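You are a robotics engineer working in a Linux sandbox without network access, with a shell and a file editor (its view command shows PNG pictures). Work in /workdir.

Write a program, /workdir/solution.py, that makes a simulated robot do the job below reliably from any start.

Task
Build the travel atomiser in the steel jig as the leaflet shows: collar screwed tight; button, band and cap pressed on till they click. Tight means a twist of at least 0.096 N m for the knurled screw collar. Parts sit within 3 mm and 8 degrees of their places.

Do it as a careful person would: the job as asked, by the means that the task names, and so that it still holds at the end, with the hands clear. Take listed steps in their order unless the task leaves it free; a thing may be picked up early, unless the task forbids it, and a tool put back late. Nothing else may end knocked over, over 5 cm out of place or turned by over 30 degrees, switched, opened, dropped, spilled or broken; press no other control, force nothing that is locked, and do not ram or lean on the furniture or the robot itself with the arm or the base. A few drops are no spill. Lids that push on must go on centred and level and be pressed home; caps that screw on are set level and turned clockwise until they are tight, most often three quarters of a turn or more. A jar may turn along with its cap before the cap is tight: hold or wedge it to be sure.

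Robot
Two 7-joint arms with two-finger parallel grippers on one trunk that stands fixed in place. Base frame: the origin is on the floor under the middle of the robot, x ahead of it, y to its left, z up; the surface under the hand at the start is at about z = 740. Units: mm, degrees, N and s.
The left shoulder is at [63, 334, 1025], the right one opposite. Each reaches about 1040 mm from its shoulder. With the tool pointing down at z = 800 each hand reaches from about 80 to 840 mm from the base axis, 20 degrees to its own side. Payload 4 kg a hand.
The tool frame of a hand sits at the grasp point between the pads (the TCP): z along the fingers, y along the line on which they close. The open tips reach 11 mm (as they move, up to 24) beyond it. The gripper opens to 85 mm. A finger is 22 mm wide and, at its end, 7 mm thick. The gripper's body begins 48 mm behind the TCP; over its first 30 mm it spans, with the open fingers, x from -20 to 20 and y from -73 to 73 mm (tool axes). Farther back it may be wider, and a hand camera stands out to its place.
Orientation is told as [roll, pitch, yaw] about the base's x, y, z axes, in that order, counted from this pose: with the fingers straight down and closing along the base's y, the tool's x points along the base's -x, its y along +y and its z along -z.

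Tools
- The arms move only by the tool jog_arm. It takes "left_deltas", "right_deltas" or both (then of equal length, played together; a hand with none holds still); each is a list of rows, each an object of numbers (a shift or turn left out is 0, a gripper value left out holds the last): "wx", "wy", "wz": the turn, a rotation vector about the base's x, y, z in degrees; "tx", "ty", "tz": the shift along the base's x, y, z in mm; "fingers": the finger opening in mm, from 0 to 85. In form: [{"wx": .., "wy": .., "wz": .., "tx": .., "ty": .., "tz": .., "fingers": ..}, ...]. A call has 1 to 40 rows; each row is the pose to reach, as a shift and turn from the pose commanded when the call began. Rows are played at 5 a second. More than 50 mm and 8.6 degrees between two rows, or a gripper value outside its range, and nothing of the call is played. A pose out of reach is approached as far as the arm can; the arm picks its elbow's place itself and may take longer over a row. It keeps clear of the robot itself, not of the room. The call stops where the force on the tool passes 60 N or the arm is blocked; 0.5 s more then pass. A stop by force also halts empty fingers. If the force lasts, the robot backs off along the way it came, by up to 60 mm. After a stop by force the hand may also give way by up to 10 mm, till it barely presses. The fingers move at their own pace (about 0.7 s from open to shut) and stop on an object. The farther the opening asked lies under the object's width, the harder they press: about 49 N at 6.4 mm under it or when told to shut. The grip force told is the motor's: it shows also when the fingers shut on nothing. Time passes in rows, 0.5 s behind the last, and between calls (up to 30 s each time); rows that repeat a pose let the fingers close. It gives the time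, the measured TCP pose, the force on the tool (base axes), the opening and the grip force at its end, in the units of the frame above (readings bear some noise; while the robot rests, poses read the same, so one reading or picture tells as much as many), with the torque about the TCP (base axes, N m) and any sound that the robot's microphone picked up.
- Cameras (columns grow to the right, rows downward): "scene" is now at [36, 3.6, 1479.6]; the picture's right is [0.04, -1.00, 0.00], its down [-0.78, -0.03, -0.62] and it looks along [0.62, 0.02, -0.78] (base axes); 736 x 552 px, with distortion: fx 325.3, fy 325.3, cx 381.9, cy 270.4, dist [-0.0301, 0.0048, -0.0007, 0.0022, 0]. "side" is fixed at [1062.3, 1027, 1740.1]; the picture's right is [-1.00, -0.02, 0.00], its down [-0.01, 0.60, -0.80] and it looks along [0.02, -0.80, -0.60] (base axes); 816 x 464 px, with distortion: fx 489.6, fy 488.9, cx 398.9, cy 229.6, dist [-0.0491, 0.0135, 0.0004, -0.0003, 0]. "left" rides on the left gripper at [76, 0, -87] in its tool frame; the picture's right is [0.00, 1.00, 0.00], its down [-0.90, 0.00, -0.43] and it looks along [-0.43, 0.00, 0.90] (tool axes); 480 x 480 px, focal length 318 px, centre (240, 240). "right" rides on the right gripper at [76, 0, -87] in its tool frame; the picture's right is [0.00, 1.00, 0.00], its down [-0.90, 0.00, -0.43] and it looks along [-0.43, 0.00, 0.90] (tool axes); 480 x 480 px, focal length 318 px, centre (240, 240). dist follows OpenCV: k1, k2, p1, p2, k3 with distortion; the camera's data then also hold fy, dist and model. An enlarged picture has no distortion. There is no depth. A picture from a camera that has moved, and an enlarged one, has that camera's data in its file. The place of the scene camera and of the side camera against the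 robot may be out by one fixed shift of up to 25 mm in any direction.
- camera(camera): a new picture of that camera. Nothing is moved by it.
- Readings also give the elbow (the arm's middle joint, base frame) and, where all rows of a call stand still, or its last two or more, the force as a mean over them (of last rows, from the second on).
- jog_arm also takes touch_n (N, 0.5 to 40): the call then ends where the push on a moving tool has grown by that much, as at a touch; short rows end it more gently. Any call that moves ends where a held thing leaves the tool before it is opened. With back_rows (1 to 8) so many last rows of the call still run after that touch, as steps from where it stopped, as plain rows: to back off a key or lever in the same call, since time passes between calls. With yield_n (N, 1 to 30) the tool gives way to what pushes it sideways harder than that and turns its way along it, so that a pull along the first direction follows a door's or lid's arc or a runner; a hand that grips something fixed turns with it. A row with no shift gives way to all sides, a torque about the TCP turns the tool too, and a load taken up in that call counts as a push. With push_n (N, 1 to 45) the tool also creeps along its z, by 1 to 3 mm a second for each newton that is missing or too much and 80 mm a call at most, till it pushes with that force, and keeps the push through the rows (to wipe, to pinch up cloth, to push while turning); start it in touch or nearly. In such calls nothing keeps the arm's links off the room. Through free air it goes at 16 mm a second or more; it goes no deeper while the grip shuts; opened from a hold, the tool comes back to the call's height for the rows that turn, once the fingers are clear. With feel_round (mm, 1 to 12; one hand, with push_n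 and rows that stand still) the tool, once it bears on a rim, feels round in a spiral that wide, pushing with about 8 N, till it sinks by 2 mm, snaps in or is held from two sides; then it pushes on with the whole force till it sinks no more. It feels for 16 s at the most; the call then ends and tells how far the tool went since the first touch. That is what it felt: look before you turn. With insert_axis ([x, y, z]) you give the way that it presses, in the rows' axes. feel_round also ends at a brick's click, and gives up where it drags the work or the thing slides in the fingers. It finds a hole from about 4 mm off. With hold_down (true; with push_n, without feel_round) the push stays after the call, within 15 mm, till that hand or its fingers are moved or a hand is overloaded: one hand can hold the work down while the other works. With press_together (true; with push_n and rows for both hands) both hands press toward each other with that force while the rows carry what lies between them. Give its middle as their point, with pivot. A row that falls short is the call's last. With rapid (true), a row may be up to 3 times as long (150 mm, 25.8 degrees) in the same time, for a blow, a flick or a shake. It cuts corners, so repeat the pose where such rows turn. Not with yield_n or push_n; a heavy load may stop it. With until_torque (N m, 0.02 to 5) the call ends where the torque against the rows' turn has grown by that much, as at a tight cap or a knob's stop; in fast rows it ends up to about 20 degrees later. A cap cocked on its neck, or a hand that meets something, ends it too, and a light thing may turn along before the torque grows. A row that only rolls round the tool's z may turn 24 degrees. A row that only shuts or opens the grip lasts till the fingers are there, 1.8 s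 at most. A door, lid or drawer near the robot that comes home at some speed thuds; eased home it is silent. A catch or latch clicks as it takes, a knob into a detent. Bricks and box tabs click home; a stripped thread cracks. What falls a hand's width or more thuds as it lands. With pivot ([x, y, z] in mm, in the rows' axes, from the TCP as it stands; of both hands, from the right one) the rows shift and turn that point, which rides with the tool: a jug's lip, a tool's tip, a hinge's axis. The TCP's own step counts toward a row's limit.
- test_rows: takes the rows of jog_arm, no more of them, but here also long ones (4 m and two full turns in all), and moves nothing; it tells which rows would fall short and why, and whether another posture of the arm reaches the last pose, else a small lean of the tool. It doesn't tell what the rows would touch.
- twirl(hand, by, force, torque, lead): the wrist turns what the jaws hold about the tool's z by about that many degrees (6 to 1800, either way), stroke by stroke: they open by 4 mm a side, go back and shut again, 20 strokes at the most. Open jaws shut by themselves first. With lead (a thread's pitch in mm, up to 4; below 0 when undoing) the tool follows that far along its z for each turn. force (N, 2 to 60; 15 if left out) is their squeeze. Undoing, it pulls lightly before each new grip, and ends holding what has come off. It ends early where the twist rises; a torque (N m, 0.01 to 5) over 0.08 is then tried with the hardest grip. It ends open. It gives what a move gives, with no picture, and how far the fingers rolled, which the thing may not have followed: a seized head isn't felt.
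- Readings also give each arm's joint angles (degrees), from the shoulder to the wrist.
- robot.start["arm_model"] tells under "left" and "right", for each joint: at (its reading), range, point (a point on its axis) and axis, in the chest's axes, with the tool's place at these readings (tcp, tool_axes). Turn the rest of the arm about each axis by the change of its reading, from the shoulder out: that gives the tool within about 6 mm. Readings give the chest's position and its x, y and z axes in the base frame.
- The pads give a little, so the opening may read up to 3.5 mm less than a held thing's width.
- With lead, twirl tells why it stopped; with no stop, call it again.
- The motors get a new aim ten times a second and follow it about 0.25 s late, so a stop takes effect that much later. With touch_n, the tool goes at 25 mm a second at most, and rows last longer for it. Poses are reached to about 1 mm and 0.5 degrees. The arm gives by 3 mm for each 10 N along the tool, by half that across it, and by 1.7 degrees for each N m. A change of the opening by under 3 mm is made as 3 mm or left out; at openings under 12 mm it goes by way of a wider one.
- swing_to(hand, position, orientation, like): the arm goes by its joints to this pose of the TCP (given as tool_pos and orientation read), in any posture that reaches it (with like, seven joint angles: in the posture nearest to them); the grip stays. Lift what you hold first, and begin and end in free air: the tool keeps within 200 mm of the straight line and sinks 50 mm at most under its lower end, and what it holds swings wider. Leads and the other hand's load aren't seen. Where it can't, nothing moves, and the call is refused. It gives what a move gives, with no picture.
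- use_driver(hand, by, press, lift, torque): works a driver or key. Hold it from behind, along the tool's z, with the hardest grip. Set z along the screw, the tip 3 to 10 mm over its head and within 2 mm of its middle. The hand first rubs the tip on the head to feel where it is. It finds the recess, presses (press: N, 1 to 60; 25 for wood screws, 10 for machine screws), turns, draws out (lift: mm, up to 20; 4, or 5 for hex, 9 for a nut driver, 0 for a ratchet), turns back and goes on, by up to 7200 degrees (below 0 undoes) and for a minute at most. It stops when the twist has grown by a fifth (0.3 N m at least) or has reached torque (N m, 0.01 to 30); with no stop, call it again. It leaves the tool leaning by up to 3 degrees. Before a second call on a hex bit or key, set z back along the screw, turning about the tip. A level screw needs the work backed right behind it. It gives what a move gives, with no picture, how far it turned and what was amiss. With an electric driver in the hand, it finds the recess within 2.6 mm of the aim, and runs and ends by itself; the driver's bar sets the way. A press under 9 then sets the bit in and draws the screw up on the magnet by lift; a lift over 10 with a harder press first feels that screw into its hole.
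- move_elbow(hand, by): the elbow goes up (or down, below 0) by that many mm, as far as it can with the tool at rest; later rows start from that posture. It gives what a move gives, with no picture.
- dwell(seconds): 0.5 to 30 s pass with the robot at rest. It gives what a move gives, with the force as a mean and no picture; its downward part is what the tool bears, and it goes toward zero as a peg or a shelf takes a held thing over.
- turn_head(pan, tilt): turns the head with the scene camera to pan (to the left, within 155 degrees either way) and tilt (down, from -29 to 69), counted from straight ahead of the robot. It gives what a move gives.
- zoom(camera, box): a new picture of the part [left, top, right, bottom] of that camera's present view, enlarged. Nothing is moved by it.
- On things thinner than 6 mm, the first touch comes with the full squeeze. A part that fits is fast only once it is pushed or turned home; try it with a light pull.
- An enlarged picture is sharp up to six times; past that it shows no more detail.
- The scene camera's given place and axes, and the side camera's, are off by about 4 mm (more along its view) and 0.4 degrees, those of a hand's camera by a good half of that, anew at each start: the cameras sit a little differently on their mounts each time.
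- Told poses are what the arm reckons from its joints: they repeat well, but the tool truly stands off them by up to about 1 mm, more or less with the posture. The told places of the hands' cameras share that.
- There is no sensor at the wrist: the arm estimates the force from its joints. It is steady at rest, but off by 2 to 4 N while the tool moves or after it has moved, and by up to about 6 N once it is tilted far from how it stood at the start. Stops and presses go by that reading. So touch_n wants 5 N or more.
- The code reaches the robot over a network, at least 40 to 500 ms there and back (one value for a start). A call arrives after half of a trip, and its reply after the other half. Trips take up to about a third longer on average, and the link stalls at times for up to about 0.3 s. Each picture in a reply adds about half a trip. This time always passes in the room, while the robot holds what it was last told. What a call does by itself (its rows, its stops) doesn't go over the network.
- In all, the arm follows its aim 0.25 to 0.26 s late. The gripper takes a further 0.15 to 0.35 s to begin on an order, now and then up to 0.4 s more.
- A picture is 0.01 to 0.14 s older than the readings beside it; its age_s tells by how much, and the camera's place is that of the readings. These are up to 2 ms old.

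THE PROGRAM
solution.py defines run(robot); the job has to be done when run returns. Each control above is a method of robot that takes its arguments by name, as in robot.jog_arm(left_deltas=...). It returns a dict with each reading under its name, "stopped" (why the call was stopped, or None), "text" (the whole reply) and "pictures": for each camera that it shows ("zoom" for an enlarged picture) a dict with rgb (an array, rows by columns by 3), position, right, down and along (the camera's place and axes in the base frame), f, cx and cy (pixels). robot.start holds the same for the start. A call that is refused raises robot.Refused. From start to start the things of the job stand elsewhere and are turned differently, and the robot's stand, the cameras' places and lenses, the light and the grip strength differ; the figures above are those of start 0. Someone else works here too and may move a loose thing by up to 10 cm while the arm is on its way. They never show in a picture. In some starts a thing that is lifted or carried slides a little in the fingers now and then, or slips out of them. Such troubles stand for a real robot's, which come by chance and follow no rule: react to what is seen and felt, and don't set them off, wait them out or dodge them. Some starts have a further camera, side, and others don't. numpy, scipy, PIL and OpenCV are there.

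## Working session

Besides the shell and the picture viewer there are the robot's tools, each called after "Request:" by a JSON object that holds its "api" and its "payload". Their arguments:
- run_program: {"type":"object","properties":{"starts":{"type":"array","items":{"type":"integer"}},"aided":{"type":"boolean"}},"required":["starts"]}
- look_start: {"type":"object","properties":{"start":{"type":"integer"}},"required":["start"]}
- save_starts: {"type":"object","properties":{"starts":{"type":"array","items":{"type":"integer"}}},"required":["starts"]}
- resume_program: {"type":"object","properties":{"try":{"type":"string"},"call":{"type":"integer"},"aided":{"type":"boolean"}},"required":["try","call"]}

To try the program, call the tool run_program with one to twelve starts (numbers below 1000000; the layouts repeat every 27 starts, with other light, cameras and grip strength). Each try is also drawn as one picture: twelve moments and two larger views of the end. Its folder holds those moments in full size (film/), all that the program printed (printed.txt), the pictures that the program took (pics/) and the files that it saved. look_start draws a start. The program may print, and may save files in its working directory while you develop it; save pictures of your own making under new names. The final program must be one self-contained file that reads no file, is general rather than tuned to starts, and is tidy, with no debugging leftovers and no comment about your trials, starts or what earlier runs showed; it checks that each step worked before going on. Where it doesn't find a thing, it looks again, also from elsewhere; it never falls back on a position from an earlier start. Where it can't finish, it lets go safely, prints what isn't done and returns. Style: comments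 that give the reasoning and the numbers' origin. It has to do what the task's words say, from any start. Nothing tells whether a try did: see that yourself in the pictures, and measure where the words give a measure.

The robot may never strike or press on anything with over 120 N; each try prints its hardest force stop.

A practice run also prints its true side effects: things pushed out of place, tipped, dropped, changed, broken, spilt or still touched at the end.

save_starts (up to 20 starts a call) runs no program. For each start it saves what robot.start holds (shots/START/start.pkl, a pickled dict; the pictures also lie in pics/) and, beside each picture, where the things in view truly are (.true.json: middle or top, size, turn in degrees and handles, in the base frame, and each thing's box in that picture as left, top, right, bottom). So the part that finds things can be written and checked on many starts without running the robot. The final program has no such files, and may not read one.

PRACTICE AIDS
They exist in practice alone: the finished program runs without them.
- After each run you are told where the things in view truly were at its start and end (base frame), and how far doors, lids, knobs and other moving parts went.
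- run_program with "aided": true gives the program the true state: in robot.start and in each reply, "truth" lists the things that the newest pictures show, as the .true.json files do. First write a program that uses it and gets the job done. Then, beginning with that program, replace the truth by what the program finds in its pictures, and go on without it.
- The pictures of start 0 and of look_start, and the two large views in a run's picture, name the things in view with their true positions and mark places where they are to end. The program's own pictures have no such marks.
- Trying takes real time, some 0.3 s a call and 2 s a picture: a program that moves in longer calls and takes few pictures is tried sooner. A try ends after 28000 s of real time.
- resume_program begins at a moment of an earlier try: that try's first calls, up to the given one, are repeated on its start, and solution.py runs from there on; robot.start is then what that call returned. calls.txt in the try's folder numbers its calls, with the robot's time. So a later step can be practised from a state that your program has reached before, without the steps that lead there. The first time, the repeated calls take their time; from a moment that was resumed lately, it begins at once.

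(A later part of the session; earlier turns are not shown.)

```bash
cd /workdir && cat src/c_arm.py
```

```text
# ---------------------------------------------------------------------------------------------
# The hand and the arm
# ---------------------------------------------------------------------------------------------

DOWN = np.diag([-1.0, 1.0, -1.0])       # the tool's axes at orientation [0, 0, 0]
PAD_HALF, PAD_LONG, PAD_THICK = 11.0, 37.5, 7.0
WIDE_OPEN = 85.0

# The hand camera in the tool frame, as told: its axes are the picture's right, down and along.
HAND_CAMERA = frame(np.array([[0, 1, 0], [-0.9029, 0, -0.4299], [-0.4299, 0, 0.9029]]).T, (76, 0, -87))
HAND_F, HAND_SIZE = 318.2, 480


def tip(opening):
    """How far the finger tips reach beyond the TCP: 11 mm when open, 24 mm when shut.

    Each pad rides on a link of 57.5 mm that stands straight at an opening of 11 mm.
    """
    return np.sqrt(57.5 ** 2 - (opening / 2 - 5.5) ** 2) - 33.0


def hand_balls(opening):
    """The hand as balls (x, y, z, radius) in the tool frame, the pads' first.

    The sizes come from pictures of the hand. From the knuckles back the balls are a few mm
    too large, as those parts swing wider when the tool is a little off.
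    """
    y, t = opening / 2, tip(opening)
    pad = [(x, y + 3.5, t - back, 3.5) for x in (-7.5, 0, 7.5) for back in (3.5, 10, 18, 26, 34)]
    pad += [(x, y + out, t, 0) for x in (-PAD_HALF, PAD_HALF) for out in (0, PAD_THICK)]
    links = [(0, y + 7, t - back, 7) for back in (13, 22, 32)]
    links += [(x, y + 9, t - 45, 8) for x in (-9, 9)]
    for s in (0, 0.35, 0.7, 1):
        links += [(x, (1 - s) * (y + 24) + s * 63, (1 - s) * (t - 52) - s * 80, 12) for x in (-6, 6)]
    links += [(x, 0.6 * (y + 9) + 5, 0.6 * (t - 45) - 32, 9) for x in (-13, 13)]
    body = [(x, side, -58, 12) for x in (-9, 9) for side in (-24, -8, 8, 24)]
    body += [(0, side, -88, 25) for side in (-22, 22)]
    body += [(0, 0, -back, 44) for back in (130, 165, 200, 240)] + [(0, 0, -WRIST, 58)]
    body += [(-43, 0, -92, 22), (-43, 0, -112, 22), (82, 0, -97, 28), (55, 0, -110, 14)]     # fittings, camera
    body += [(58, side, -150, 31) for side in (-26, 26)]
    mirror = [1, -1, 1, 1]
    return np.vstack([pad, np.multiply(pad, mirror), links, np.multiply(links, mirror), body])


PAD_BALLS = 38

# The edges of the wide open pads that the hand's own camera sees, measured in its pictures.
PADS = Wires([np.multiply(edge, (1, side, 1)) for side in (1, -1) for edge in (
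    [(11.25, 44.2, 5.8), (11.25, 44.2, -26.7)], [(11.25, 49.35, 6.8), (11.25, 49.35, -26.7)],
    [(11.25, 44.9, 7.8), (11.25, 48.6, 7.8)], [(11.25, 44.9, -27.9), (11.25, 48.6, -27.9)],
    [(7, 42.6, 10.95), (-7, 42.6, 10.95)], [(-10.4, 42.6, 3.8), (-10.4, 42.6, -26.7)])], step=1.5)

# From robot.start["arm_model"]: shoulder to elbow, elbow to wrist, wrist to TCP.
UPPER_ARM, FOREARM, WRIST = 420.8, 314.4, 309.5
REACH = 729.0       # of the wrist; at the full 735 mm the elbow is straight and the arm loses control


class Arm:
    """One arm: its readings, a model of its posture, and moves to poses in the base frame."""

    def __init__(self, robot, side):
        self.robot, self.side = robot, side
        self.sign = 1 if side == "left" else -1
        self.model = {key: np.array(value) for key, value in robot.start["arm_model"][side].items()}
        self.chest = shift(robot.start["chest position"])
        self.shoulder = place(self.chest, np.r_[self.model["point"][0, :2], self.model["point"][1, 2]])
        self.mount = np.eye(4)      # the hand camera's true pose in its told frame
        self.opening = WIDE_OPEN    # as last asked for
        self.part = None            # what the hand holds,
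        self.part_pose = None       # its pose in the tool frame,
        self.origin = None          # and the pose that it was taken from
        self.clicks = 0
        self.read(robot.start)
        self.aim = self.pose        # rows count from the pose last asked for, not from the one read

    def read(self, reply):
        def value(name):
            return np.array(reply[f"{self.side}_{name}"], float)

        axes = Rotation.from_euler("xyz", value("orientation"), degrees=True).as_matrix() @ DOWN
        self.pose = frame(axes, value("tool_pos"))
        self.force, self.elbow = value("contact_force"), value("elbow")
        self.width, self.joints = float(value("grip_width")), value("joint angles")
        self.stopped, self.text = reply["stopped"], reply["text"]
        self.clicks += any(line.startswith("heard") and ("snap" in line or "click" in line)
                           for line in self.text.splitlines())

    def posture(self, poses):
        """For tool poses: the wrist's place from the shoulder, the forearm's direction, and the
        wrist's bend (joint 6) and roll (joint 7), with the elbow up and a little outward."""
        along = poses[..., :3, 2]
        wrist = poses[..., :3, 3] - WRIST * along - self.shoulder
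        way = unit(wrist)
        d = np.clip(norm(wrist, axis=-1), 150, UPPER_ARM + FOREARM - 0.1)[..., None]
        ahead = (d ** 2 + UPPER_ARM ** 2 - FOREARM ** 2) / (2 * d)
        out = unit(np.cross(Z, way))
        up = unit(np.cross(way, out) + 0.3 * self.sign * out)
        forearm = unit((d - ahead) * way - np.sqrt(UPPER_ARM ** 2 - ahead ** 2) * up)
        roll = np.degrees(np.arctan2(-(forearm * poses[..., :3, 1]).sum(-1), (forearm * poses[..., :3, 0]).sum(-1)))
        return wrist, forearm, angle(forearm, along), roll

    def forearms(self, path):
        """The forearm's true directions along a path from here. The arm makes each step with the
        least turn of its joints, and so its elbow drifts from the place that `posture` gives it."""
        model, joints, found = self.model, self.joints, []
        for goal in [*path, path[-1]]:
            T, points, axes = self.chest, [], []
            for point, axis, change in zip(model["point"], model["axis"], joints - model["at"]):
                points.append(place(T, point))
                axes.append(T[:3, :3] @ axis)
                T = T @ turned(np.eye(4), change * axis, point)
            tool = T @ frame(model["tool_axes"].T, model["tcp"])
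            rates = np.c_[np.radians(np.cross(axes, tool[:3, 3] - points)), axes].T
            joints = joints + np.linalg.pinv(rates) @ np.r_[goal[:3, 3] - tool[:3, 3], turn_between(tool, goal)]
            found.append(unit(points[5] - points[3]))       # from the elbow to the wrist
        return np.array(found[1:])

    def keep_elbow_up(self):
        wrist, forearm, _, _ = self.posture(self.pose)
        sunk = (self.shoulder + wrist - FOREARM * forearm - self.elbow)[2]
        if sunk > 15:
            log("      elbow sunk %.0f" % sunk)  #D
            self.read(self.robot.move_elbow(hand=self.side, by=float(sunk + 8)))

    def strain(self, poses):
        """0 for easy poses, rising toward the joints' ends (117 and 175 degrees), else infinite."""
        wrist, _, bend, roll = self.posture(poses)
        reach, roll = norm(wrist, axis=-1), abs(roll)
        cost = (np.maximum(reach - 690, 0) / 30) ** 2 + (np.maximum(bend - 95, 0) / 15) ** 2
        cost += (np.maximum(roll - 120, 0) / 35) ** 2 + (np.maximum(35 - bend, 0) / 15) ** 2
        possible = (reach < REACH) & (reach > 330) & (bend < 112) & (bend > 12) & (roll < 163)
        possible &= self.sign * (wrist + self.shoulder)[..., 1] > -280      # beyond, the other hand waits
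        return np.where(possible, cost, np.inf)

    def within_reach(self, path, limit=REACH - 8):
        """The path, drawn level toward the shoulder wherever the wrist would be too far out."""
        wrist = self.posture(np.array(path))[0]
        level = wrist * [1, 1, 0]
        excess = np.maximum(norm(level, axis=1) - np.sqrt(np.maximum(limit ** 2 - wrist[:, 2] ** 2, 0)), 0)
        return list(shift(-unit(level) * excess[:, None]) @ path)

    def rows(self, poses, fingers=None):
        rows, last = [], np.zeros(3)
        for T in poses:
            twist = turn_between(self.aim, T)
            last = min(twist, twist - 360 * unit(twist), key=lambda v: norm(v - last))  # may pass a half turn
            step = np.r_[T[:3, 3] - self.aim[:3, 3], last]
            rows.append(dict(zip(("tx", "ty", "tz", "wx", "wy", "wz"), map(float, step))))
            if fingers is not None:
                rows[-1]["fingers"] = float(fingers)
        return {self.side + "_deltas": rows}

    def can_follow(self, poses):
        """Asks the robot whether its joints allow this path."""
        picked = np.unique(np.linspace(0, len(poses) - 1, 30).round().astype(int))
        return "fall short" not in self.robot.test_rows(**self.rows([poses[i] for i in picked]))["text"]

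    def play(self, poses, fingers=None, **guard):
        """Plays one pose to a row. Returns whether the last one was reached without a stop."""
        if fingers is not None:
            self.opening = fingers
        for first in range(0, len(poses), 40):
            chunk = poses[first:first + 40]
            self.read(self.robot.jog_arm(**self.rows(chunk, fingers), **guard))
            if self.stopped or "out of reach" in self.text:
                self.aim = self.pose
                if self.part and "left the tool" in self.text:
                    part, self.part = self.part, None
                    raise Trouble(f"the {part.name} slipped out of the fingers")
                return False
            self.aim = chunk[-1]
        return True

    def move(self, goal, speed=200.0, fingers=None, **guard):
        return self.play(line(self.aim, goal, speed), fingers, **guard)

    def move_exactly(self, goal, speed=100.0, fingers=None):
        """A move in free air that ends within half a mm of the goal, if the arm can.

        The arm leaves out a last step under 1 mm or 0.5 degrees, so the move ends with a larger
        one, from above, and with a row at rest for the arm to catch up.
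        """
        before = frame(turn(1.2 * goal[:3, 2]) @ goal[:3, :3], goal[:3, 3] + 2.5 * Z)
        for _ in range(2):
            if not self.play(line(self.aim, before, speed) + [goal, goal], fingers):
                raise Trouble(f"the {self.side} arm was stopped in what seemed free air")
            if norm(self.pose[:3, 3] - goal[:3, 3]) < 0.6 and norm(turn_between(self.pose, goal)) < 0.5:
                break
            self.aim = self.pose

    def set_fingers(self, opening):
        self.play([self.aim] * 3, np.clip(opening, 0, WIDE_OPEN))

    def ease_off(self):
        """Takes back a push, by asking for the pose that the tool has."""
        self.move(self.pose, 100)

    def resists(self, torque):
        """Whether what stands between the fingers takes this twist, clockwise about the tool's axis."""
        self.read(self.robot.twirl(hand=self.side, by=15, force=20, torque=torque, lead=THREAD_PITCH))
        self.aim = self.pose
        log("      twirl", [l for l in self.text.splitlines() if not l.startswith(("left_", "right_", "chest", "head", "t:"))], self.width)  #D
        return "rose to the torque" in self.text

    def swing_to(self, goal):
        """Goes by the joints, and so into the elbow-up posture that `posture` reckons with."""
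        roll, bend = self.posture(goal)[3], self.posture(goal)[2]
        like = np.array([0, 30, -30 * self.sign, 75, 15 * self.sign, bend, roll * self.sign])
        angles = Rotation.from_matrix(goal[:3, :3] @ DOWN).as_euler("xyz", degrees=True)
        self.read(self.robot.swing_to(hand=self.side, position=goal[:3, 3].tolist(), orientation=angles.tolist(),
                                      like=like.tolist()))
        self.aim = self.pose

    def across(self, start, goal):
        """Rows from pose to pose, with the tool rolling the way round that joint 7 allows."""
        lean = swing(start[:3, 2], goal[:3, 2])
        short_roll = heading((turn(lean) @ start[:3, :3]).T @ goal[:3, :3])
        way = goal[:3, 3] - start[:3, 3]

        def path(roll):
            n = int(max(1, np.ceil(norm(way) / 36), np.ceil((norm(lean) + abs(roll)) / 8.4)))
            s = np.arange(n + 1)[:, None] / n
            return frame(turn(s * lean) @ start[:3, :3] @ turn(s * roll * Z), start[:3, 3] + s * way)

        rolls = np.unwrap(self.posture(path(short_roll))[3], period=360)
        now = self.sign * self.joints[6]
        end = rolls[-1] - rolls[0] + now + wrap(rolls[0] - now)
        return list(path(short_roll + wrap(end) - end)[1:])


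def line(start, goal, speed):
    """Rows straight from pose to pose. A row lasts 0.2 s and may turn by 8.6 degrees."""
    way, twist = goal[:3, 3] - start[:3, 3], turn_between(start, goal)
    n = int(max(1, np.ceil(norm(way) / (0.2 * speed)), np.ceil(norm(twist) / min(8, 0.1 * speed))))
    s = np.arange(1, n + 1)[:, None] / n
    return list(frame(turn(s * twist) @ start[:3, :3], start[:3, 3] + s * way))


def looking(eye, target, azimuth):
    """Tool poses that put the camera at the eye, with the picture's top toward the azimuth.

    The fingers fill the picture's lower third, so the target is put 10 degrees over its middle.
    """
    along = unit(np.subtract(target, eye))
    right = unit(np.cross(along, spin(azimuth)[..., :3, 0]))
    axes = np.stack([right, np.cross(along, right), along], -1) @ turn(-10 * X)
    return frame(axes, eye) @ inv(HAND_CAMERA)
```

```bash
cd /workdir && cat src/d_views.py
```

```text
# ---------------------------------------------------------------------------------------------
# Pictures, and matching shapes to their edges
# ---------------------------------------------------------------------------------------------

Fit = namedtuple("Fit", "pose share in_sight")
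BINS = 8    # edge directions are told apart in steps of 180 / BINS degrees


class View:
    """A hand camera's picture. What the hand covers is left out, unless `with_hand` is set."""

    def __init__(self, picture, arm, with_hand=False):
        # The camera's place is reckoned from the tool's, since that is what the arm is steered by.
        # The place that comes with the picture differs from it by up to 2 mm.
        self.tool, self.told = arm.pose, arm.pose @ HAND_CAMERA
        self.arm, self.width, self.with_hand = arm, arm.width, with_hand
        self.f, self.rgb = picture["f"], np.ascontiguousarray(picture["rgb"])
        self.centre = np.array([picture["cx"], picture["cy"]]) - 0.5    # pixel middles are whole numbers
        self.size = np.array(self.rgb.shape[1::-1])
        # Edges are judged against the brightness round them, so that they count as much in the
        # shade as in the light. The 25 that is added keeps the grain of dark faces down.
        self.light = cv2.GaussianBlur(self.rgb.astype(np.float32) + 25, (0, 0), 0.8)
        self.painted, self.spread = {}, {}

    @property
    def pose(self):
        return self.told @ self.arm.mount

    @property
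    def eye(self):
        return self.pose[:3, 3]

    def pixel(self, points):
        q = place(inv(self.pose), points)
        return self.centre + self.f * q[..., :2] / np.maximum(q[..., 2:], 1.0)

    def scale(self, point):
        """Pixels to a mm at this point."""
        return self.f / max(place(inv(self.pose), point)[2], 1.0)

    def whole(self, pixels):
        """Rows and columns of the nearest pixels."""
        p = np.clip(pixels + 0.5, 0, self.size - 1).astype(int)
        return p[..., 1], p[..., 0]

    def shows(self, points):
        return self.free[self.whole(self.pixel(points))]

    def sample(self, image, pixels):
        """An image of this view's size, read at a two-dimensional array of pixel positions."""
        return cv2.remap(image, pixels.astype(np.float32), None, cv2.INTER_LINEAR, borderMode=cv2.BORDER_REPLICATE)

    @cached_property
    def free(self):
        """The pixels that count: not those of the hand, nor of the picture's rim."""
        free = np.zeros(self.size[::-1], np.uint8)
        free[2:-2, 2:-2] = 1
        if not self.with_hand:
            for side in (-1, 1):
                finger = grid([-12, 12], side * (self.width / 2 + np.array([-0.7, 13])), tip(self.width) + np.array([0, -48]))
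                cv2.fillConvexPoly(free, cv2.convexHull(self.pixel(place(self.tool, finger)).astype(np.int32)), 0)
            balls = hand_balls(self.width)[PAD_BALLS:]
            for ball in balls[(balls[:, 2] > -70) & (balls[:, 3] > 7)]:
                p = place(self.tool, ball[:3])
                cv2.circle(free, tuple(map(int, self.pixel(p))), int(1.2 * ball[3] * self.scale(p)), 0, -1)
        return free > 0

    @cached_property
    def edges(self):
        """Thin edges, from 0 to 100 by their strength, in one layer for each direction."""
        gx, gy = (cv2.Sobel(np.log(self.light), cv2.CV_32F, *order, scale=1 / 8) for order in ((1, 0), (0, 1)))
        xx, xy, yy = (cv2.GaussianBlur(p.mean(2), (0, 0), 0.6) for p in (gx * gx, gx * gy, gy * gy))
        power, across = np.hypot(xx - yy, 2 * xy), np.arctan2(2 * xy, xx - yy) / 2
        here = np.indices(power.shape)[::-1].transpose(1, 2, 0)
        step = np.stack([np.cos(across), np.sin(across)], -1)
        crest = (power >= self.sample(power, here + step)) & (power >= self.sample(power, here - step))
        # Half strength at 2.5 % a pixel: the wood's grain stays under that, the glass lies over it.
        strength = crest * power ** 2 / (power ** 2 + 0.025 ** 4)
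        shares = (np.clip(2 - 1.6 * abs(wrap(across * BINS / np.pi - b, BINS)), 0, 1) for b in range(BINS))
        return np.array([np.round(100 * strength * share).astype(np.uint8) for share in shares])

    def near(self, colour, pixels=2):
        """The pixels that close to one of this colour; with no colour, all."""
        if colour not in self.painted:
            self.painted[colour] = (colour(self.light - 25) if colour else np.ones(self.size[::-1])).astype(np.uint8)
        return cv2.dilate(self.painted[colour], np.ones((2 * pixels + 1,) * 2, np.uint8))

    def evidence(self, slack, colour):
        """For each direction and pixel: what speaks for an edge within `slack` pixels, or against one."""
        slack = int(np.clip(round(slack), 1, 14))
        if (slack, colour) not in self.spread:
            layers = []
            for edge in self.edges * self.near(colour):
                layer = edge
                for d in range(1, slack + 1):
                    edge = cv2.dilate(edge, cv2.getStructuringElement((cv2.MORPH_RECT, cv2.MORPH_CROSS)[d % 2], (3, 3)))
                    layer = np.maximum(layer, cv2.convertScaleAbs(edge, alpha=1 - (d / (slack + 1)) ** 1.5))
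                # Where edges crowd, as on the leaflet, finding one says less.
                layers.append(cv2.addWeighted(layer, 1, cv2.blur(layer, (8 * slack + 9,) * 2), -0.5, -20, dtype=cv2.CV_8S))
            self.spread = dict([*self.spread.items()][-2:])     # only the latest are kept, to spare memory
            self.spread[slack, colour] = np.array(layers) * self.free
        return self.spread[slack, colour]

    def draw(self, shape, poses):
        """For each pose, the shape's edge points in sight: pixels, direction layers and weights."""
        M = (inv(self.pose) @ poses).astype(np.float32)
        R, middle = M[:, :3, :3], place(M, shape.middle[None])
        order, weights = shape.aspects
        side = (-(middle @ R)[:, 0] @ shape.SIDES.T).argmax(1)
        q = place(M, shape.points[order[side]].astype(np.float32))
        way = shape.ways[order[side]].astype(np.float32) @ R.transpose(0, 2, 1)
        flat = q[..., :2] / np.maximum(q[..., 2:], 1.0)
        along = way[..., :2] - flat * way[..., 2:]
        layer = np.round(np.arctan2(along[..., 0], -along[..., 1]) * (BINS / np.pi)).astype(int) % BINS
        return self.centre + self.f * flat, layer, weights[side]


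def look(arm, middle=None, radius=0.0, with_hand=False):
    """A new picture of the hand's camera, enlarged to the given ball if there is one."""
    if middle is None:
        picture = arm.robot.camera(camera=arm.side)["pictures"][arm.side]
    else:
        x, y, depth = place(inv(arm.pose @ HAND_CAMERA @ arm.mount), middle)
        half = np.clip(HAND_F * radius / max(depth, 1), HAND_SIZE / 12, HAND_SIZE / 2)     # sharp up to six times
        pixel = np.clip(HAND_SIZE / 2 + HAND_F * np.array([x, y]) / max(depth, 1), half, HAND_SIZE - half)
        picture = arm.robot.zoom(camera=arm.side, box=[*map(float, pixel - half), *map(float, pixel + half)])["pictures"]["zoom"]
    return View(picture, arm, with_hand)


def support(shape, poses, views, slack):
    """How well the pictures bear out each pose: mm of edge found within `slack` mm, less mm missed."""
    total = np.zeros(len(poses))
    for view in views:
        pixels, layer, weights = view.draw(shape, poses)
        evidence = view.evidence(slack * view.scale(place(poses[0], shape.middle)), shape.colour)
        total += (evidence[(layer, *view.whole(pixels))] * weights).sum(1) / 100
    return total


def sweep(shape, poses, shifts, views, slack):
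    """The support of every pose under every shift.

    Over a few cm a shift only moves the shape's picture, so each pose is drawn once, and all
    the sums make one product of a sparse matrix with a dense one.
    """
    total = np.zeros((len(poses), len(shifts)), np.float32)
    middle = place(poses, shape.middle[None]).mean((0, 1))
    for view in views:
        pixels, layer, weights = view.draw(shape, poses)
        moved = np.round(view.pixel(middle + shifts) - view.pixel(middle)).astype(int)
        rim = abs(moved).max() + 1
        evidence = view.evidence(slack * view.scale(middle), shape.colour)
        evidence = np.pad(evidence, ((0, 0), (2 * rim,) * 2, (2 * rim,) * 2))
        at = (np.clip(pixels + 0.5, -rim, view.size + rim - 1) + 2 * rim).astype(int)
        cells, which = np.unique(np.ravel_multi_index((layer, at[..., 1], at[..., 0]), evidence.shape), return_inverse=True)
        rows = np.arange(len(poses) + 1) * weights.shape[1]
        drawn = sparse.csr_matrix((weights.astype(np.float32).ravel() / 100, which.ravel(), rows), (len(poses), len(cells)))
        total += in_batches(lambda steps: (drawn @ evidence.ravel()[cells[:, None] + steps].astype(np.float32)).T,
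                            moved @ [1, evidence.shape[2]], 16).T
    return total


def nudged(poses, steps, pivot, axes=np.eye(3)):
    """Poses shifted by steps[:3] and turned by steps[3:], along the given axes, about a point of their own."""
    at = place(poses, pivot[None])[..., 0, :]
    R = turn(steps[..., 3:] @ axes.T) @ poses[..., :3, :3]
    return frame(R, at + steps[..., :3] @ axes.T - R @ pivot)


def climb(shape, poses, views, play, slacks, axes=np.eye(3), penalty=None):
    """Moves each pose uphill in support, by random steps of about `play` that shrink with the slack."""
    chance = np.random.default_rng(0)
    for slack in slacks:
        for size in np.geomspace(1, 0.35, 5) * slack / slacks[0]:
            steps = chance.normal(size=(len(poses), 32, 6)) * (chance.random((len(poses), 32, 6)) < 0.6) * play * size
            steps[:, 0] = 0
            tried = nudged(poses[:, None], steps, shape.middle, axes)
            flat = tried.reshape(-1, 4, 4)
            score = (support(shape, flat, views, slack) - (penalty(flat) if penalty else 0)).reshape(len(poses), -1)
            poses = tried[np.arange(len(poses)), score.argmax(1)]
    order = np.argsort(-score.max(1))
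    return poses[order], score.max(1)[order]


class Sighting:
    """A shape's edge points in one view, each paired with the nearest edge across it."""

    def __init__(self, view, shape, pose, slack, others=()):
        points = place(pose, shape.points)
        keep = shape.in_sight(place(inv(pose), view.eye))
        pixels = view.pixel(points)
        keep &= view.shows(points)
        for solid, at in others:
            keep[keep] = ~solid.hides(place(inv(at), points[keep]), place(inv(at), view.eye))
        self.view, self.points, pixels = view, shape.points[keep], pixels[keep]
        self.scale = view.scale(place(pose, shape.middle))
        ways = shape.ways[keep] @ pose[:3, :3].T
        along = unit(view.pixel(points[keep] + 0.1 * ways) - pixels)
        self.normals = along[:, ::-1] * [1, -1]
        self.lengths = shape.weights[keep] * norm(np.cross(ways, unit(view.eye - points[keep])), axis=1)
        if isinstance(shape, (Solid, Group)):
            # Edges that fall together in the picture, as those of a face seen edge-on, count
            # only once: a square of 3 mm holds no more than its diagonal.
            _, cell = np.unique(np.floor(pixels / (3 * self.scale)) @ [1, 1e4], return_inverse=True)
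            self.lengths *= 4.2 / np.maximum(np.bincount(cell, self.lengths), 4.2)[cell]
        self.found, self.strengths = pixels, np.zeros(len(pixels))
        if keep.any():
            self.pair(along, max(slack * self.scale, 0.8), view.near(shape.colour))

    def pair(self, along, slack, allowed):
        across = np.arange(-round(5 * slack) - 3, round(5 * slack) + 4) / 2
        lines = self.found[:, None] + across[:, None] * self.normals[:, None]
        profile = np.mean([self.view.sample(self.view.light, lines + d * along[:, None]) for d in (-2, -1, 0, 1, 2)], 0)
        slope = np.sqrt(((profile[:, 2:] - profile[:, :-2]) ** 2).mean(2))
        before, here, after, across = slope[:, :-2], slope[:, 1:-1], slope[:, 2:], across[2:-2]
        contrast = here / profile[:, 2:-2].mean(2)
        strength = (here > before) * (here >= after) * contrast ** 4 / (contrast ** 4 + 0.02 ** 4)
        strength *= allowed[self.view.whole(lines[:, 2:-2])]
        best = np.arange(len(here)), (strength * np.exp(-0.5 * (across / slack) ** 2)).argmax(1)
        crest = (before[best] - after[best]) / np.minimum(before[best] - 2 * here[best] + after[best], -1e-9) / 4
        self.found = self.found + (across[best[1]] + np.clip(crest, -0.25, 0.25))[:, None] * self.normals
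        self.strengths = strength[best]

    def misses(self, pose):
        """How far, in mm, the edges found lie from those of the shape at this pose."""
        return ((self.view.pixel(place(pose, self.points)) - self.found) * self.normals).sum(1) / self.scale

    def borne_out(self, pose):
        """mm of edge found within half a mm (or a pixel) of its place, and mm of edge in sight."""
        near = abs(self.misses(pose)) < max(0.5, 1 / self.scale)
        return np.array([(self.lengths * self.strengths * near).sum(), self.lengths.sum()])


def least_misses(misses, weights, doubt, x, slack):
    """A robust Gauss-Newton step on the numbers x, each of which is expected within its doubt of 0."""
    r = misses(x)
    J = np.stack([misses(x + step) - r for step in 0.01 * np.eye(len(x))], 1) / 0.01
    step, prior = np.zeros(len(x)), 1 / np.maximum(doubt, 1e-3) ** 2
    for _ in range(6):
        w = weights / (1 + ((r + J @ step) / (0.5 * slack)) ** 2)
        step = -np.linalg.solve(J.T @ (J * w[:, None]) + np.diag(prior), J.T @ (w * r) + prior * x)
    return x + step


def fit(shape, pose, views, doubt, slacks=(1.5, 1.0, 0.7, 0.5, 0.4), axes=np.eye(3), **sight):
    """The pose near the given one that fits the edges best, the share of its edges in sight
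    that bear it out, and their length. `doubt` is how far off the given pose may be: in three
    shifts and three turns, along the given axes. Against that, each mm of edge weighs as one
    reading that is good to a mm."""
    def at(x):
        return nudged(pose, x, shape.middle, axes)

    x = np.zeros(6)
    for slack in slacks:
        seen = [Sighting(view, shape, at(x), slack, **sight) for view in views]
        weights = np.concatenate([s.lengths * s.strengths for s in seen])
        x = least_misses(lambda x: np.concatenate([s.misses(at(x)) for s in seen]), weights, np.array(doubt), x, slack)
    found, in_sight = np.sum([s.borne_out(at(x)) for s in seen], 0)
    return Fit(at(x), found / max(in_sight, 30.0), in_sight)


def fit_about(shape, pose, views, doubt, **options):
    """The best of the fits that start from the given pose and from beside it. Two postures of
    the arms can disagree by 3 mm, which is enough to mistake one edge for the next."""
    fits = [fit(shape, shift(step) @ pose, views, doubt, **options) for step in grid([0, -2.5, 2.5], [0, -2.5, 2.5], [0])]
    return max(fits, key=lambda seen: seen.share + 0.02 * (seen is fits[0]))


def best_fit(part, pose, steps, views, doubt, axes=np.eye(3), others=()):
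    """The best fit of a part, starting from the pose and from the likeliest of the given steps away from it."""
    tried = nudged(pose, steps, part.solid.middle, axes)
    likely = tried[np.argsort(-support(part.sketch, tried, views, 1.8))[:8]]
    likely = climb(part.sketch, likely, views, 0.6 * np.array(doubt), (1.8, 1.0), axes)[0][:3]
    fits = [fit(part.solid, guess, views, doubt, axes=axes, others=others) for guess in [pose, *likely]]
    ends = np.outer([part.solid.foot, part.solid.top], Z)
    # Between near equals the one nearer to the given pose is the likelier.
    return max(fits, key=lambda seen: seen.share + 0.1 / (1 + ((place(seen.pose, ends) - place(pose, ends)) ** 2).sum() / 18))
```

```bash
cd /workdir && cat src/e_bench.py
```

```text
# ---------------------------------------------------------------------------------------------
# Finding the board, the leaflet and the parts
# ---------------------------------------------------------------------------------------------

TABLE = 740.0       # as told; the pictures have the last word


def scan(shape, poses, centres, shifts, views, slack, keep):
    """The best of the given poses round each centre, each under its best shift, and their support."""
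    found, scores = [], []
    for centre in centres:
        drawn = shift(centre) @ poses
        score = sweep(shape, drawn, shifts, [view for view in views if view.shows(centre)], slack)
        best = np.argsort(-score.max(1))[:keep]
        found.append(shift(shifts[score[best].argmax(1)]) @ drawn[best])
        scores.append(score[best].max(1))
    order = np.argsort(-np.concatenate(scores))
    return np.concatenate(found)[order], np.concatenate(scores)[order]


def find_board(views):
    """The board's pose, from the jig's square and the board's outline round it."""
    centres = grid(np.arange(360, 961, 80), np.arange(-400, 401, 80), [TABLE + BOARD_THICK])
    shifts = grid(np.arange(-40, 40, 5), np.arange(-40, 40, 5), [0])
    jigs, _ = scan(JIG_SKETCH, spin(np.arange(0, 90, 6)), centres, shifts, views, 5.0, keep=1)
    jigs, _ = climb(JIG_SKETCH, jigs[:4], views, [3, 3, 3, 0, 0, 2], (5.0, 4.0))
    boards = (jigs[:, None] @ spin([0, 90, 180, 270]) @ inv(JIG_ON_BOARD)).reshape(-1, 4, 4)
    boards, scores = climb(BOARD, boards, views, [3, 3, 3, 0, 0, 1.5], (7.0, 5.0))
    return boards[0], scores[0]


def find_pads(view):
    """Sets the camera's place on its hand by the open pads, and returns their edges if they show."""
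    shifts = grid(np.arange(-7, 7.1, 1.0), np.arange(-7, 7.1, 1.0), np.arange(-10, 10.1, 1.5))
    tried = view.tool @ shift(shifts)
    pads, share, _ = fit(PADS, tried[support(PADS, tried, [view], 1.2).argmax()], [view], [5, 5, 5, 0, 0, 0], (0.8, 0.5, 0.3))
    if share < 0.7:
        return None
    seen = Sighting(view, PADS, pads, 0.3)
    view.arm.mount = inv(view.told) @ view.tool @ inv(pads) @ view.pose
    return seen


def calibrate(board, views, pads):
    """Finds how each hand camera really sits on its mount, and returns the board's true pose.

    The board is first fitted in every picture alone. The mounts and the one board pose that
    explain all these edges, and those of the pads, are then solved for.
    """
    seen = []
    for view in views:
        alone, _ = climb(BOARD, board[None], [view], [2, 2, 2, 0.3, 0.3, 0.4], (5.0, 3.0, 1.5))
        alone, share, _ = fit(BOARD, alone[0], [view], [9, 9, 9, 1, 1, 1])
        if share > 0.4:
            seen.append(Sighting(view, BOARD, alone, 0.5))
    level = frame(turn(heading(board) * Z), (*board[:2, 3], TABLE + BOARD_THICK))

    def misses(x):
        for sighting, mount in zip(pads, x[6:].reshape(-1, 6)):
            sighting.view.arm.mount = frame(turn(mount[3:]), mount[:3])
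        return np.concatenate([sighting.misses(nudged(level, x[:6], np.zeros(3))) for sighting in seen]
                              + [sighting.misses(sighting.view.tool) for sighting in pads])

    # A picture's edges share the arm's own error, about 0.4 mm, and count as four readings.
    # The pads' edges are free of it.
    weights = np.concatenate([4 * s.lengths * s.strengths / (s.lengths @ s.strengths) / error ** 2
                              for group, error in ((seen, 0.4), (pads, 0.05)) for s in group])
    doubt = np.array([50, 50, 4, 0.05, 0.05, 5] + [3, 3, 5, 0.3, 0.3, 0.3] * len(pads))
    x = np.zeros(len(doubt))
    for slack in (20, 5, 2, 2):
        x = least_misses(misses, weights, doubt, x, slack)
    misses(x)
    return nudged(level, x[:6], np.zeros(3))


def find_leaflet(board, views):
    """The leaflet's pose: it stands on the table, near a long side of the board and facing it."""
    x, y, yaw, side = grid(np.arange(-280, -109, 8), np.arange(-200, 201, 10), np.arange(-24, 25, 2), [0, 180]).T
    tried = board @ spin(side) @ frame(turn(np.outer(yaw, Z)), np.stack([x, y, np.full_like(x, -BOARD_THICK)], 1))
    scores = in_batches(partial(support, LEAFLET, views=views, slack=8.0), tried, 1000)
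    poses, scores = climb(LEAFLET, tried[np.argsort(-scores)[:20]], views, [5, 6, 0, 0, 0, 1], (8.0, 5.0, 3.0, 2.0))
    return poses[0], scores[0]


class Bench:
    """Where everything is, as far as it has been seen."""

    def __init__(self, board, leaflet):
        self.board, self.leaflet = board, leaflet
        self.loose = {}     # the poses of the parts that lie about
        self.built = {}     # those of the parts in the jig, in the jig's frame
        self.mistaken = []  # parts and poses that a close look did not bear out

    @property
    def jig(self):
        return self.board @ JIG_ON_BOARD

    @property
    def stack_top(self):
        """The height of the unfinished atomiser over the jig's foot."""
        return max([JIG.top] + [at[2, 3] + part.solid.top for part, at in self.built.items()])

    def pose_of(self, part):
        return self.jig @ self.built[part] if part in self.built else self.loose.get(part)

    def upright(self, part):
        """The pose of a part in the jig, without the tilt that its play allows."""
        return self.jig @ shift(self.built[part][:3, 3]) @ spin(heading(self.built[part]) * part.solid.square)

    def forget(self, part):
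        self.loose.pop(part, None)
        self.built.pop(part, None)

    def put_in(self, part, pose):
        """Records a part as in the jig, by that one of its like poses which is turned least there."""
        alike = inv(self.jig) @ pose @ part.twins
        self.built[part] = alike[np.trace(alike, axis1=1, axis2=2).argmax()]

    def on_guide(self, part, poses):
        """In which poses the part that is due sits upright on its guide, be it home there or not."""
        if PARTS.index(part) != len(self.built) - (part in self.built):
            return np.zeros(len(poses), bool)
        at, (guide, guide_pose) = inv(self.jig) @ poses, self.guide_of(part)
        upright = abs(at[:, 2, 2]) if part.either_way_up else at[:, 2, 2]
        middle = place(at, part.solid.middle[None])[:, 0]
        foot = middle[:, 2] - part.solid.middle[2]
        rim = place(inv(self.jig) @ guide_pose, guide.top * Z)[2]
        return (upright > np.cos(np.radians(8))) & (norm(middle[:, :2], axis=1) < 5) & (part.seat - 8 < foot) & (foot < rim - 1.2)

    def note(self, part, pose):
        """Records where a part is."""
        self.forget(part)
        if self.on_guide(part, pose[None])[0]:
            self.put_in(part, pose)
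        elif part in POSTS and norm((pose - self.in_post(part))[:3, 3]) < 4 and angle(pose[:3, 2], Z) < 10:
            self.loose[part] = shift((*pose[:2, 3], self.in_post(part)[2, 3])) @ spin(heading(pose))
        else:
            self.loose[part] = pose

    def in_post(self, part):
        _, at, height = POSTS[part]
        return self.board @ at @ shift(height * Z)

    def guide_of(self, part):
        """The solid that the part must be centred on, and its pose."""
        return (part.guide.solid, self.jig @ self.built[part.guide]) if part.guide else (JIG, self.jig)

    def resting_pose(self, part, like):
        """The part on its guide and not yet pressed or screwed home, turned as nearly `like` a pose as fits."""
        at = self.guide_of(part)[1]
        yaw = heading(like) + (wrap(heading(at) - heading(like), 90) if part.solid.square else 0)
        return frame(turn(yaw * Z), (*at[:2, 3], self.jig[2, 3] + part.seat + part.proud))

    def fixtures(self, but=None):
        """The jig, the posts and what is built. That is taken to stand on the jig's axis, since
        it has play, and yields to the hand within it."""
        return ([(JIG, self.jig)] + [(post, self.board @ at) for post, at, _ in POSTS.values()]
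                + [(part.solid, self.jig @ shift(at[2, 3] * Z)) for part, at in self.built.items() if part is not but])

    def things(self, but=None):
        return self.fixtures(but) + [(part.solid, at) for part, at in self.loose.items() if part is not but]

    def ground(self, points):
        """The height of the table, the board or the jig under each point."""
        on_board = (abs(place(inv(self.board), points)[..., :2]) < BOARD_HALF).all(-1)
        on_jig = (abs(place(inv(self.jig), points)[..., :2]) < JIG.half).all(-1)
        return self.board[2, 3] + BOARD_THICK * (on_board - 1.0) + JIG.top * on_jig

    def to_leaflet(self, points):
        q = place(inv(self.leaflet), points)
        return np.maximum((q - LEAFLET_FOOT) @ LEAFLET_OUT,
                          box_distance(q, (-LEAFLET_DEEP, -LEAFLET_HALF, -50), (0, LEAFLET_HALF, LEAFLET_HIGH)))

    def clearance(self, points, things, radii=0.0):
        """The gap between balls and the table, board, leaflet or given things; exact up to 40 mm."""
        q = place(inv(self.board), points)
        gap = np.min([q[..., 2] + BOARD_THICK, box_distance(q, (*-BOARD_HALF, -50), (*BOARD_HALF, 0)),
                      self.to_leaflet(points)], 0)
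        for solid, at in things:
            offset = points - place(at, solid.middle)
            near = np.einsum("...i,...i", offset, offset) < (solid.radius + radii + 40) ** 2
            gap[near] = np.minimum(gap[near], solid.distance(place(inv(at), points[near])))
        return gap - radii

    def unrest(self, part, poses):
        """How far each pose floats over what could bear it, or is sunk into it."""
        gap = self.clearance(place(poses, part.sketch.hull), self.fixtures(but=part)).min(-1)
        return abs(gap) * ~self.on_guide(part, poses)

    def busy_places(self, views, known, colour):
        """Places on the ground, 40 mm apart, round which the pictures show edges of no known thing."""
        points = place(self.board, grid(np.arange(-315, 320, 10), np.arange(-475, 480, 10), [0]))
        points[:, 2] = self.ground(points) + 12
        bodies = [place(at, solid.hull) for solid, at in known]
        bodies.append(place(self.leaflet, np.vstack([LEAFLET.points, LEAFLET.points * [1, 1, 0]])))
        rims = [place(self.board, CORNERS * [*BOARD_HALF, 0] - down * Z) for down in (0, BOARD_THICK)]
        busy, seen = np.zeros((2, len(points)))
        for view in views:
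            unknown = view.free.astype(np.uint8)
            covers = [cv2.convexHull(view.pixel(body).astype(np.int32)) for body in bodies]
            for cover in covers:
                cv2.fillConvexPoly(unknown, cover, 0)
            shown = unknown[view.whole(view.pixel(points))]
            cv2.polylines(unknown, covers + [view.pixel(rim).astype(np.int32) for rim in rims], True, 0, 6)
            # The length of edge in a window of 36 mm, in window widths: even the button gives more than 1.
            window = int(36 * view.scale(self.board[:3, 3])) | 1
            edge = cv2.blur((view.edges.max(0) / 100) ** 2 * unknown * view.near(colour), (window, window)) * window
            busy += shown * np.minimum(edge[view.whole(view.pixel(points))], 0.6)
            seen += shown
        busy = (busy / np.maximum(seen, 2) > 0.4) & (self.to_leaflet(points) > 3)
        cells = np.unique(np.floor(points[busy, :2] / 40), axis=0)
        return np.c_[(cells + 0.5) * 40, np.zeros(len(cells))]


@cache
def attitudes(part, level):
    """Poses of a part on the ground at the origin: the level ones, or all, about 14 degrees apart."""
    shape = part.sketch
    axes = np.vstack([[Z, -Z], turn(np.outer(np.arange(0, 360, 8), Z)) @ X]) if level else sphere(200)
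    if part.either_way_up:
        axes = axes[axes @ [1e-3, 1e-4, 1] > 0]
    poses = []
    for axis in axes:
        side = unit(np.cross(Z, axis)) if abs(axis[2]) < 1 else Y
        rolls = np.arange(0, 90, 9 if level else 15) if shape.square and axis[2] != 0 else [0]
        poses += list(frame(np.stack([np.cross(side, axis), side, axis], 1)) @ spin(rolls))
    poses = np.array(poses)
    middles, lowest = place(poses, shape.middle[None])[:, 0], place(poses, shape.hull)[..., 2].min(1)
    return shift(-np.c_[middles[:, :2], lowest]) @ poses


def overlap(part, pose, other, other_pose):
    def pokes(a, A, b, B):
        return b.solid.encloses(place(inv(B) @ A, np.vstack([a.sketch.hull, a.solid.middle]))).any()

    return pokes(part, pose, other, other_pose) or pokes(other, other_pose, part, pose)


def search(bench, part, places, views, level):
    """Some distinct poses round the given places in which the part may rest."""
    around = grid([-40, 0, 40], [-40, 0, 40], [0])
    centres = [p * [1, 1, 0] + z * Z for p in places for z in np.unique(bench.ground(p + around))]
    if len(bench.built) >= PARTS.index(part) and any(norm((p - bench.jig[:3, 3])[:2]) < 30 for p in places):
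        centres += [place(bench.jig, z * Z) for z in np.arange(part.seat, bench.stack_top + 3, 4)]   # stuck half way
    if not centres:
        return []
    shifts = grid(np.arange(-20, 20, 3), np.arange(-20, 20, 3), [0])
    poses, _ = scan(part.sketch, attitudes(part, level), np.array(centres), shifts, views, 3.0, keep=3)
    poses = poses[bench.unrest(part, poses) < 6][:24]
    if not len(poses):
        return []

    def floating(poses):
        return 15 * np.maximum(bench.unrest(part, poses) - 1.5, 0) ** 2

    distinct = []
    for pose in climb(part.sketch, poses, views, [1.5, 1.5, 1.5, 4, 4, 4], (3.0, 2.0, 1.2), penalty=floating)[0]:
        if sum(overlap(part, pose, part, other) for other in distinct) < 2:
            distinct.append(pose)
    return distinct[:8]


def has_its_colour(part, pose, views):
    """Whether the part's colour fills its outline, in a third of the pictures at least."""
    points = place(pose, 0.7 * part.sketch.hull + 0.3 * part.solid.middle)
    filled = [view.near(part.solid.colour, 0)[view.whole(view.pixel(points))].mean()
              for view in views if view.shows(points).any()]
    return bool(filled) and np.percentile(filled, 67) > 0.6


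def share_out(options):
    """Gives each part one of its (share, pose) options, or none, so that no two are in one place.
    One good match counts for more than two poor ones."""
    drafts = [(0.0, {})]
    for part in sorted(options, key=lambda part: -max([share for share, _ in options[part]], default=0)):
        choices = []
        for share, pose in sorted(options[part], key=lambda option: -option[0]):
            if share > FAINT and not any(overlap(part, pose, part, better) for _, better in choices):
                choices.append((share, pose))
        drafts += [(worth + (share - FAINT) ** 2, {**chosen, part: (share, pose)})
                   for worth, chosen in drafts for share, pose in choices
                   if not any(overlap(part, pose, other, at) for other, (_, at) in chosen.items())]
        drafts = sorted(drafts, key=lambda draft: -draft[0])[:50]
    return drafts[0][1]


# A part's true pose has 0.55 to 1 of its edges borne out. A chance match seldom has over 0.6, and
# the part itself in a wrong pose up to 0.75.
FAINT, PLAIN, SURE = 0.42, 0.64, 0.8


def find_parts(bench, views):
    """Finds the parts that are not in the jig. First come the places where they were or belong,
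    then level poses all over the bench, and last, for those that are or come into doubt, all poses."""
    def likely(part, pose):
        middle = place(pose, part.solid.middle)
        return (has_its_colour(part, pose, views) and bench.unrest(part, pose[None])[0] < 5 and not any(
            part is wrong and norm(middle - place(at, part.solid.middle)) < 6 for wrong, at in bench.mistaken))

    def rated(part, poses, bonus=0.0):
        fits = [fit(part.solid, pose, views, [3, 3, 3, 6, 6, 6], others=bench.fixtures()) for pose in poses]
        return [(share + bonus, pose) for pose, share, _ in fits if likely(part, pose)]

    options, searched = {}, set()
    for part in PARTS[len(bench.built):]:
        expected = [bench.loose[part]] if part in bench.loose else []
        if part in POSTS:
            expected.append(bench.in_post(part))
        options[part] = rated(part, expected, bonus=0.1)
    for level in (True, False, False):
        plain = {part: pose for part, (share, pose) in share_out(options).items() if share > PLAIN}
        known = bench.fixtures() + [(part.solid, pose) for part, pose in plain.items()]
        busy = cache(partial(bench.busy_places, views, known))
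        for part in options:
            if part not in plain and (part, level) not in searched:
                searched.add((part, level))
                places = [*busy(part.solid.colour), *place(bench.jig, grid([-40, 0, 40], [-40, 0, 40], [0]))]
                options[part] += rated(part, search(bench, part, places, views, level))
    bench.loose = {part: pose for part, (_, pose) in share_out(options).items()}
    return options  #D
```

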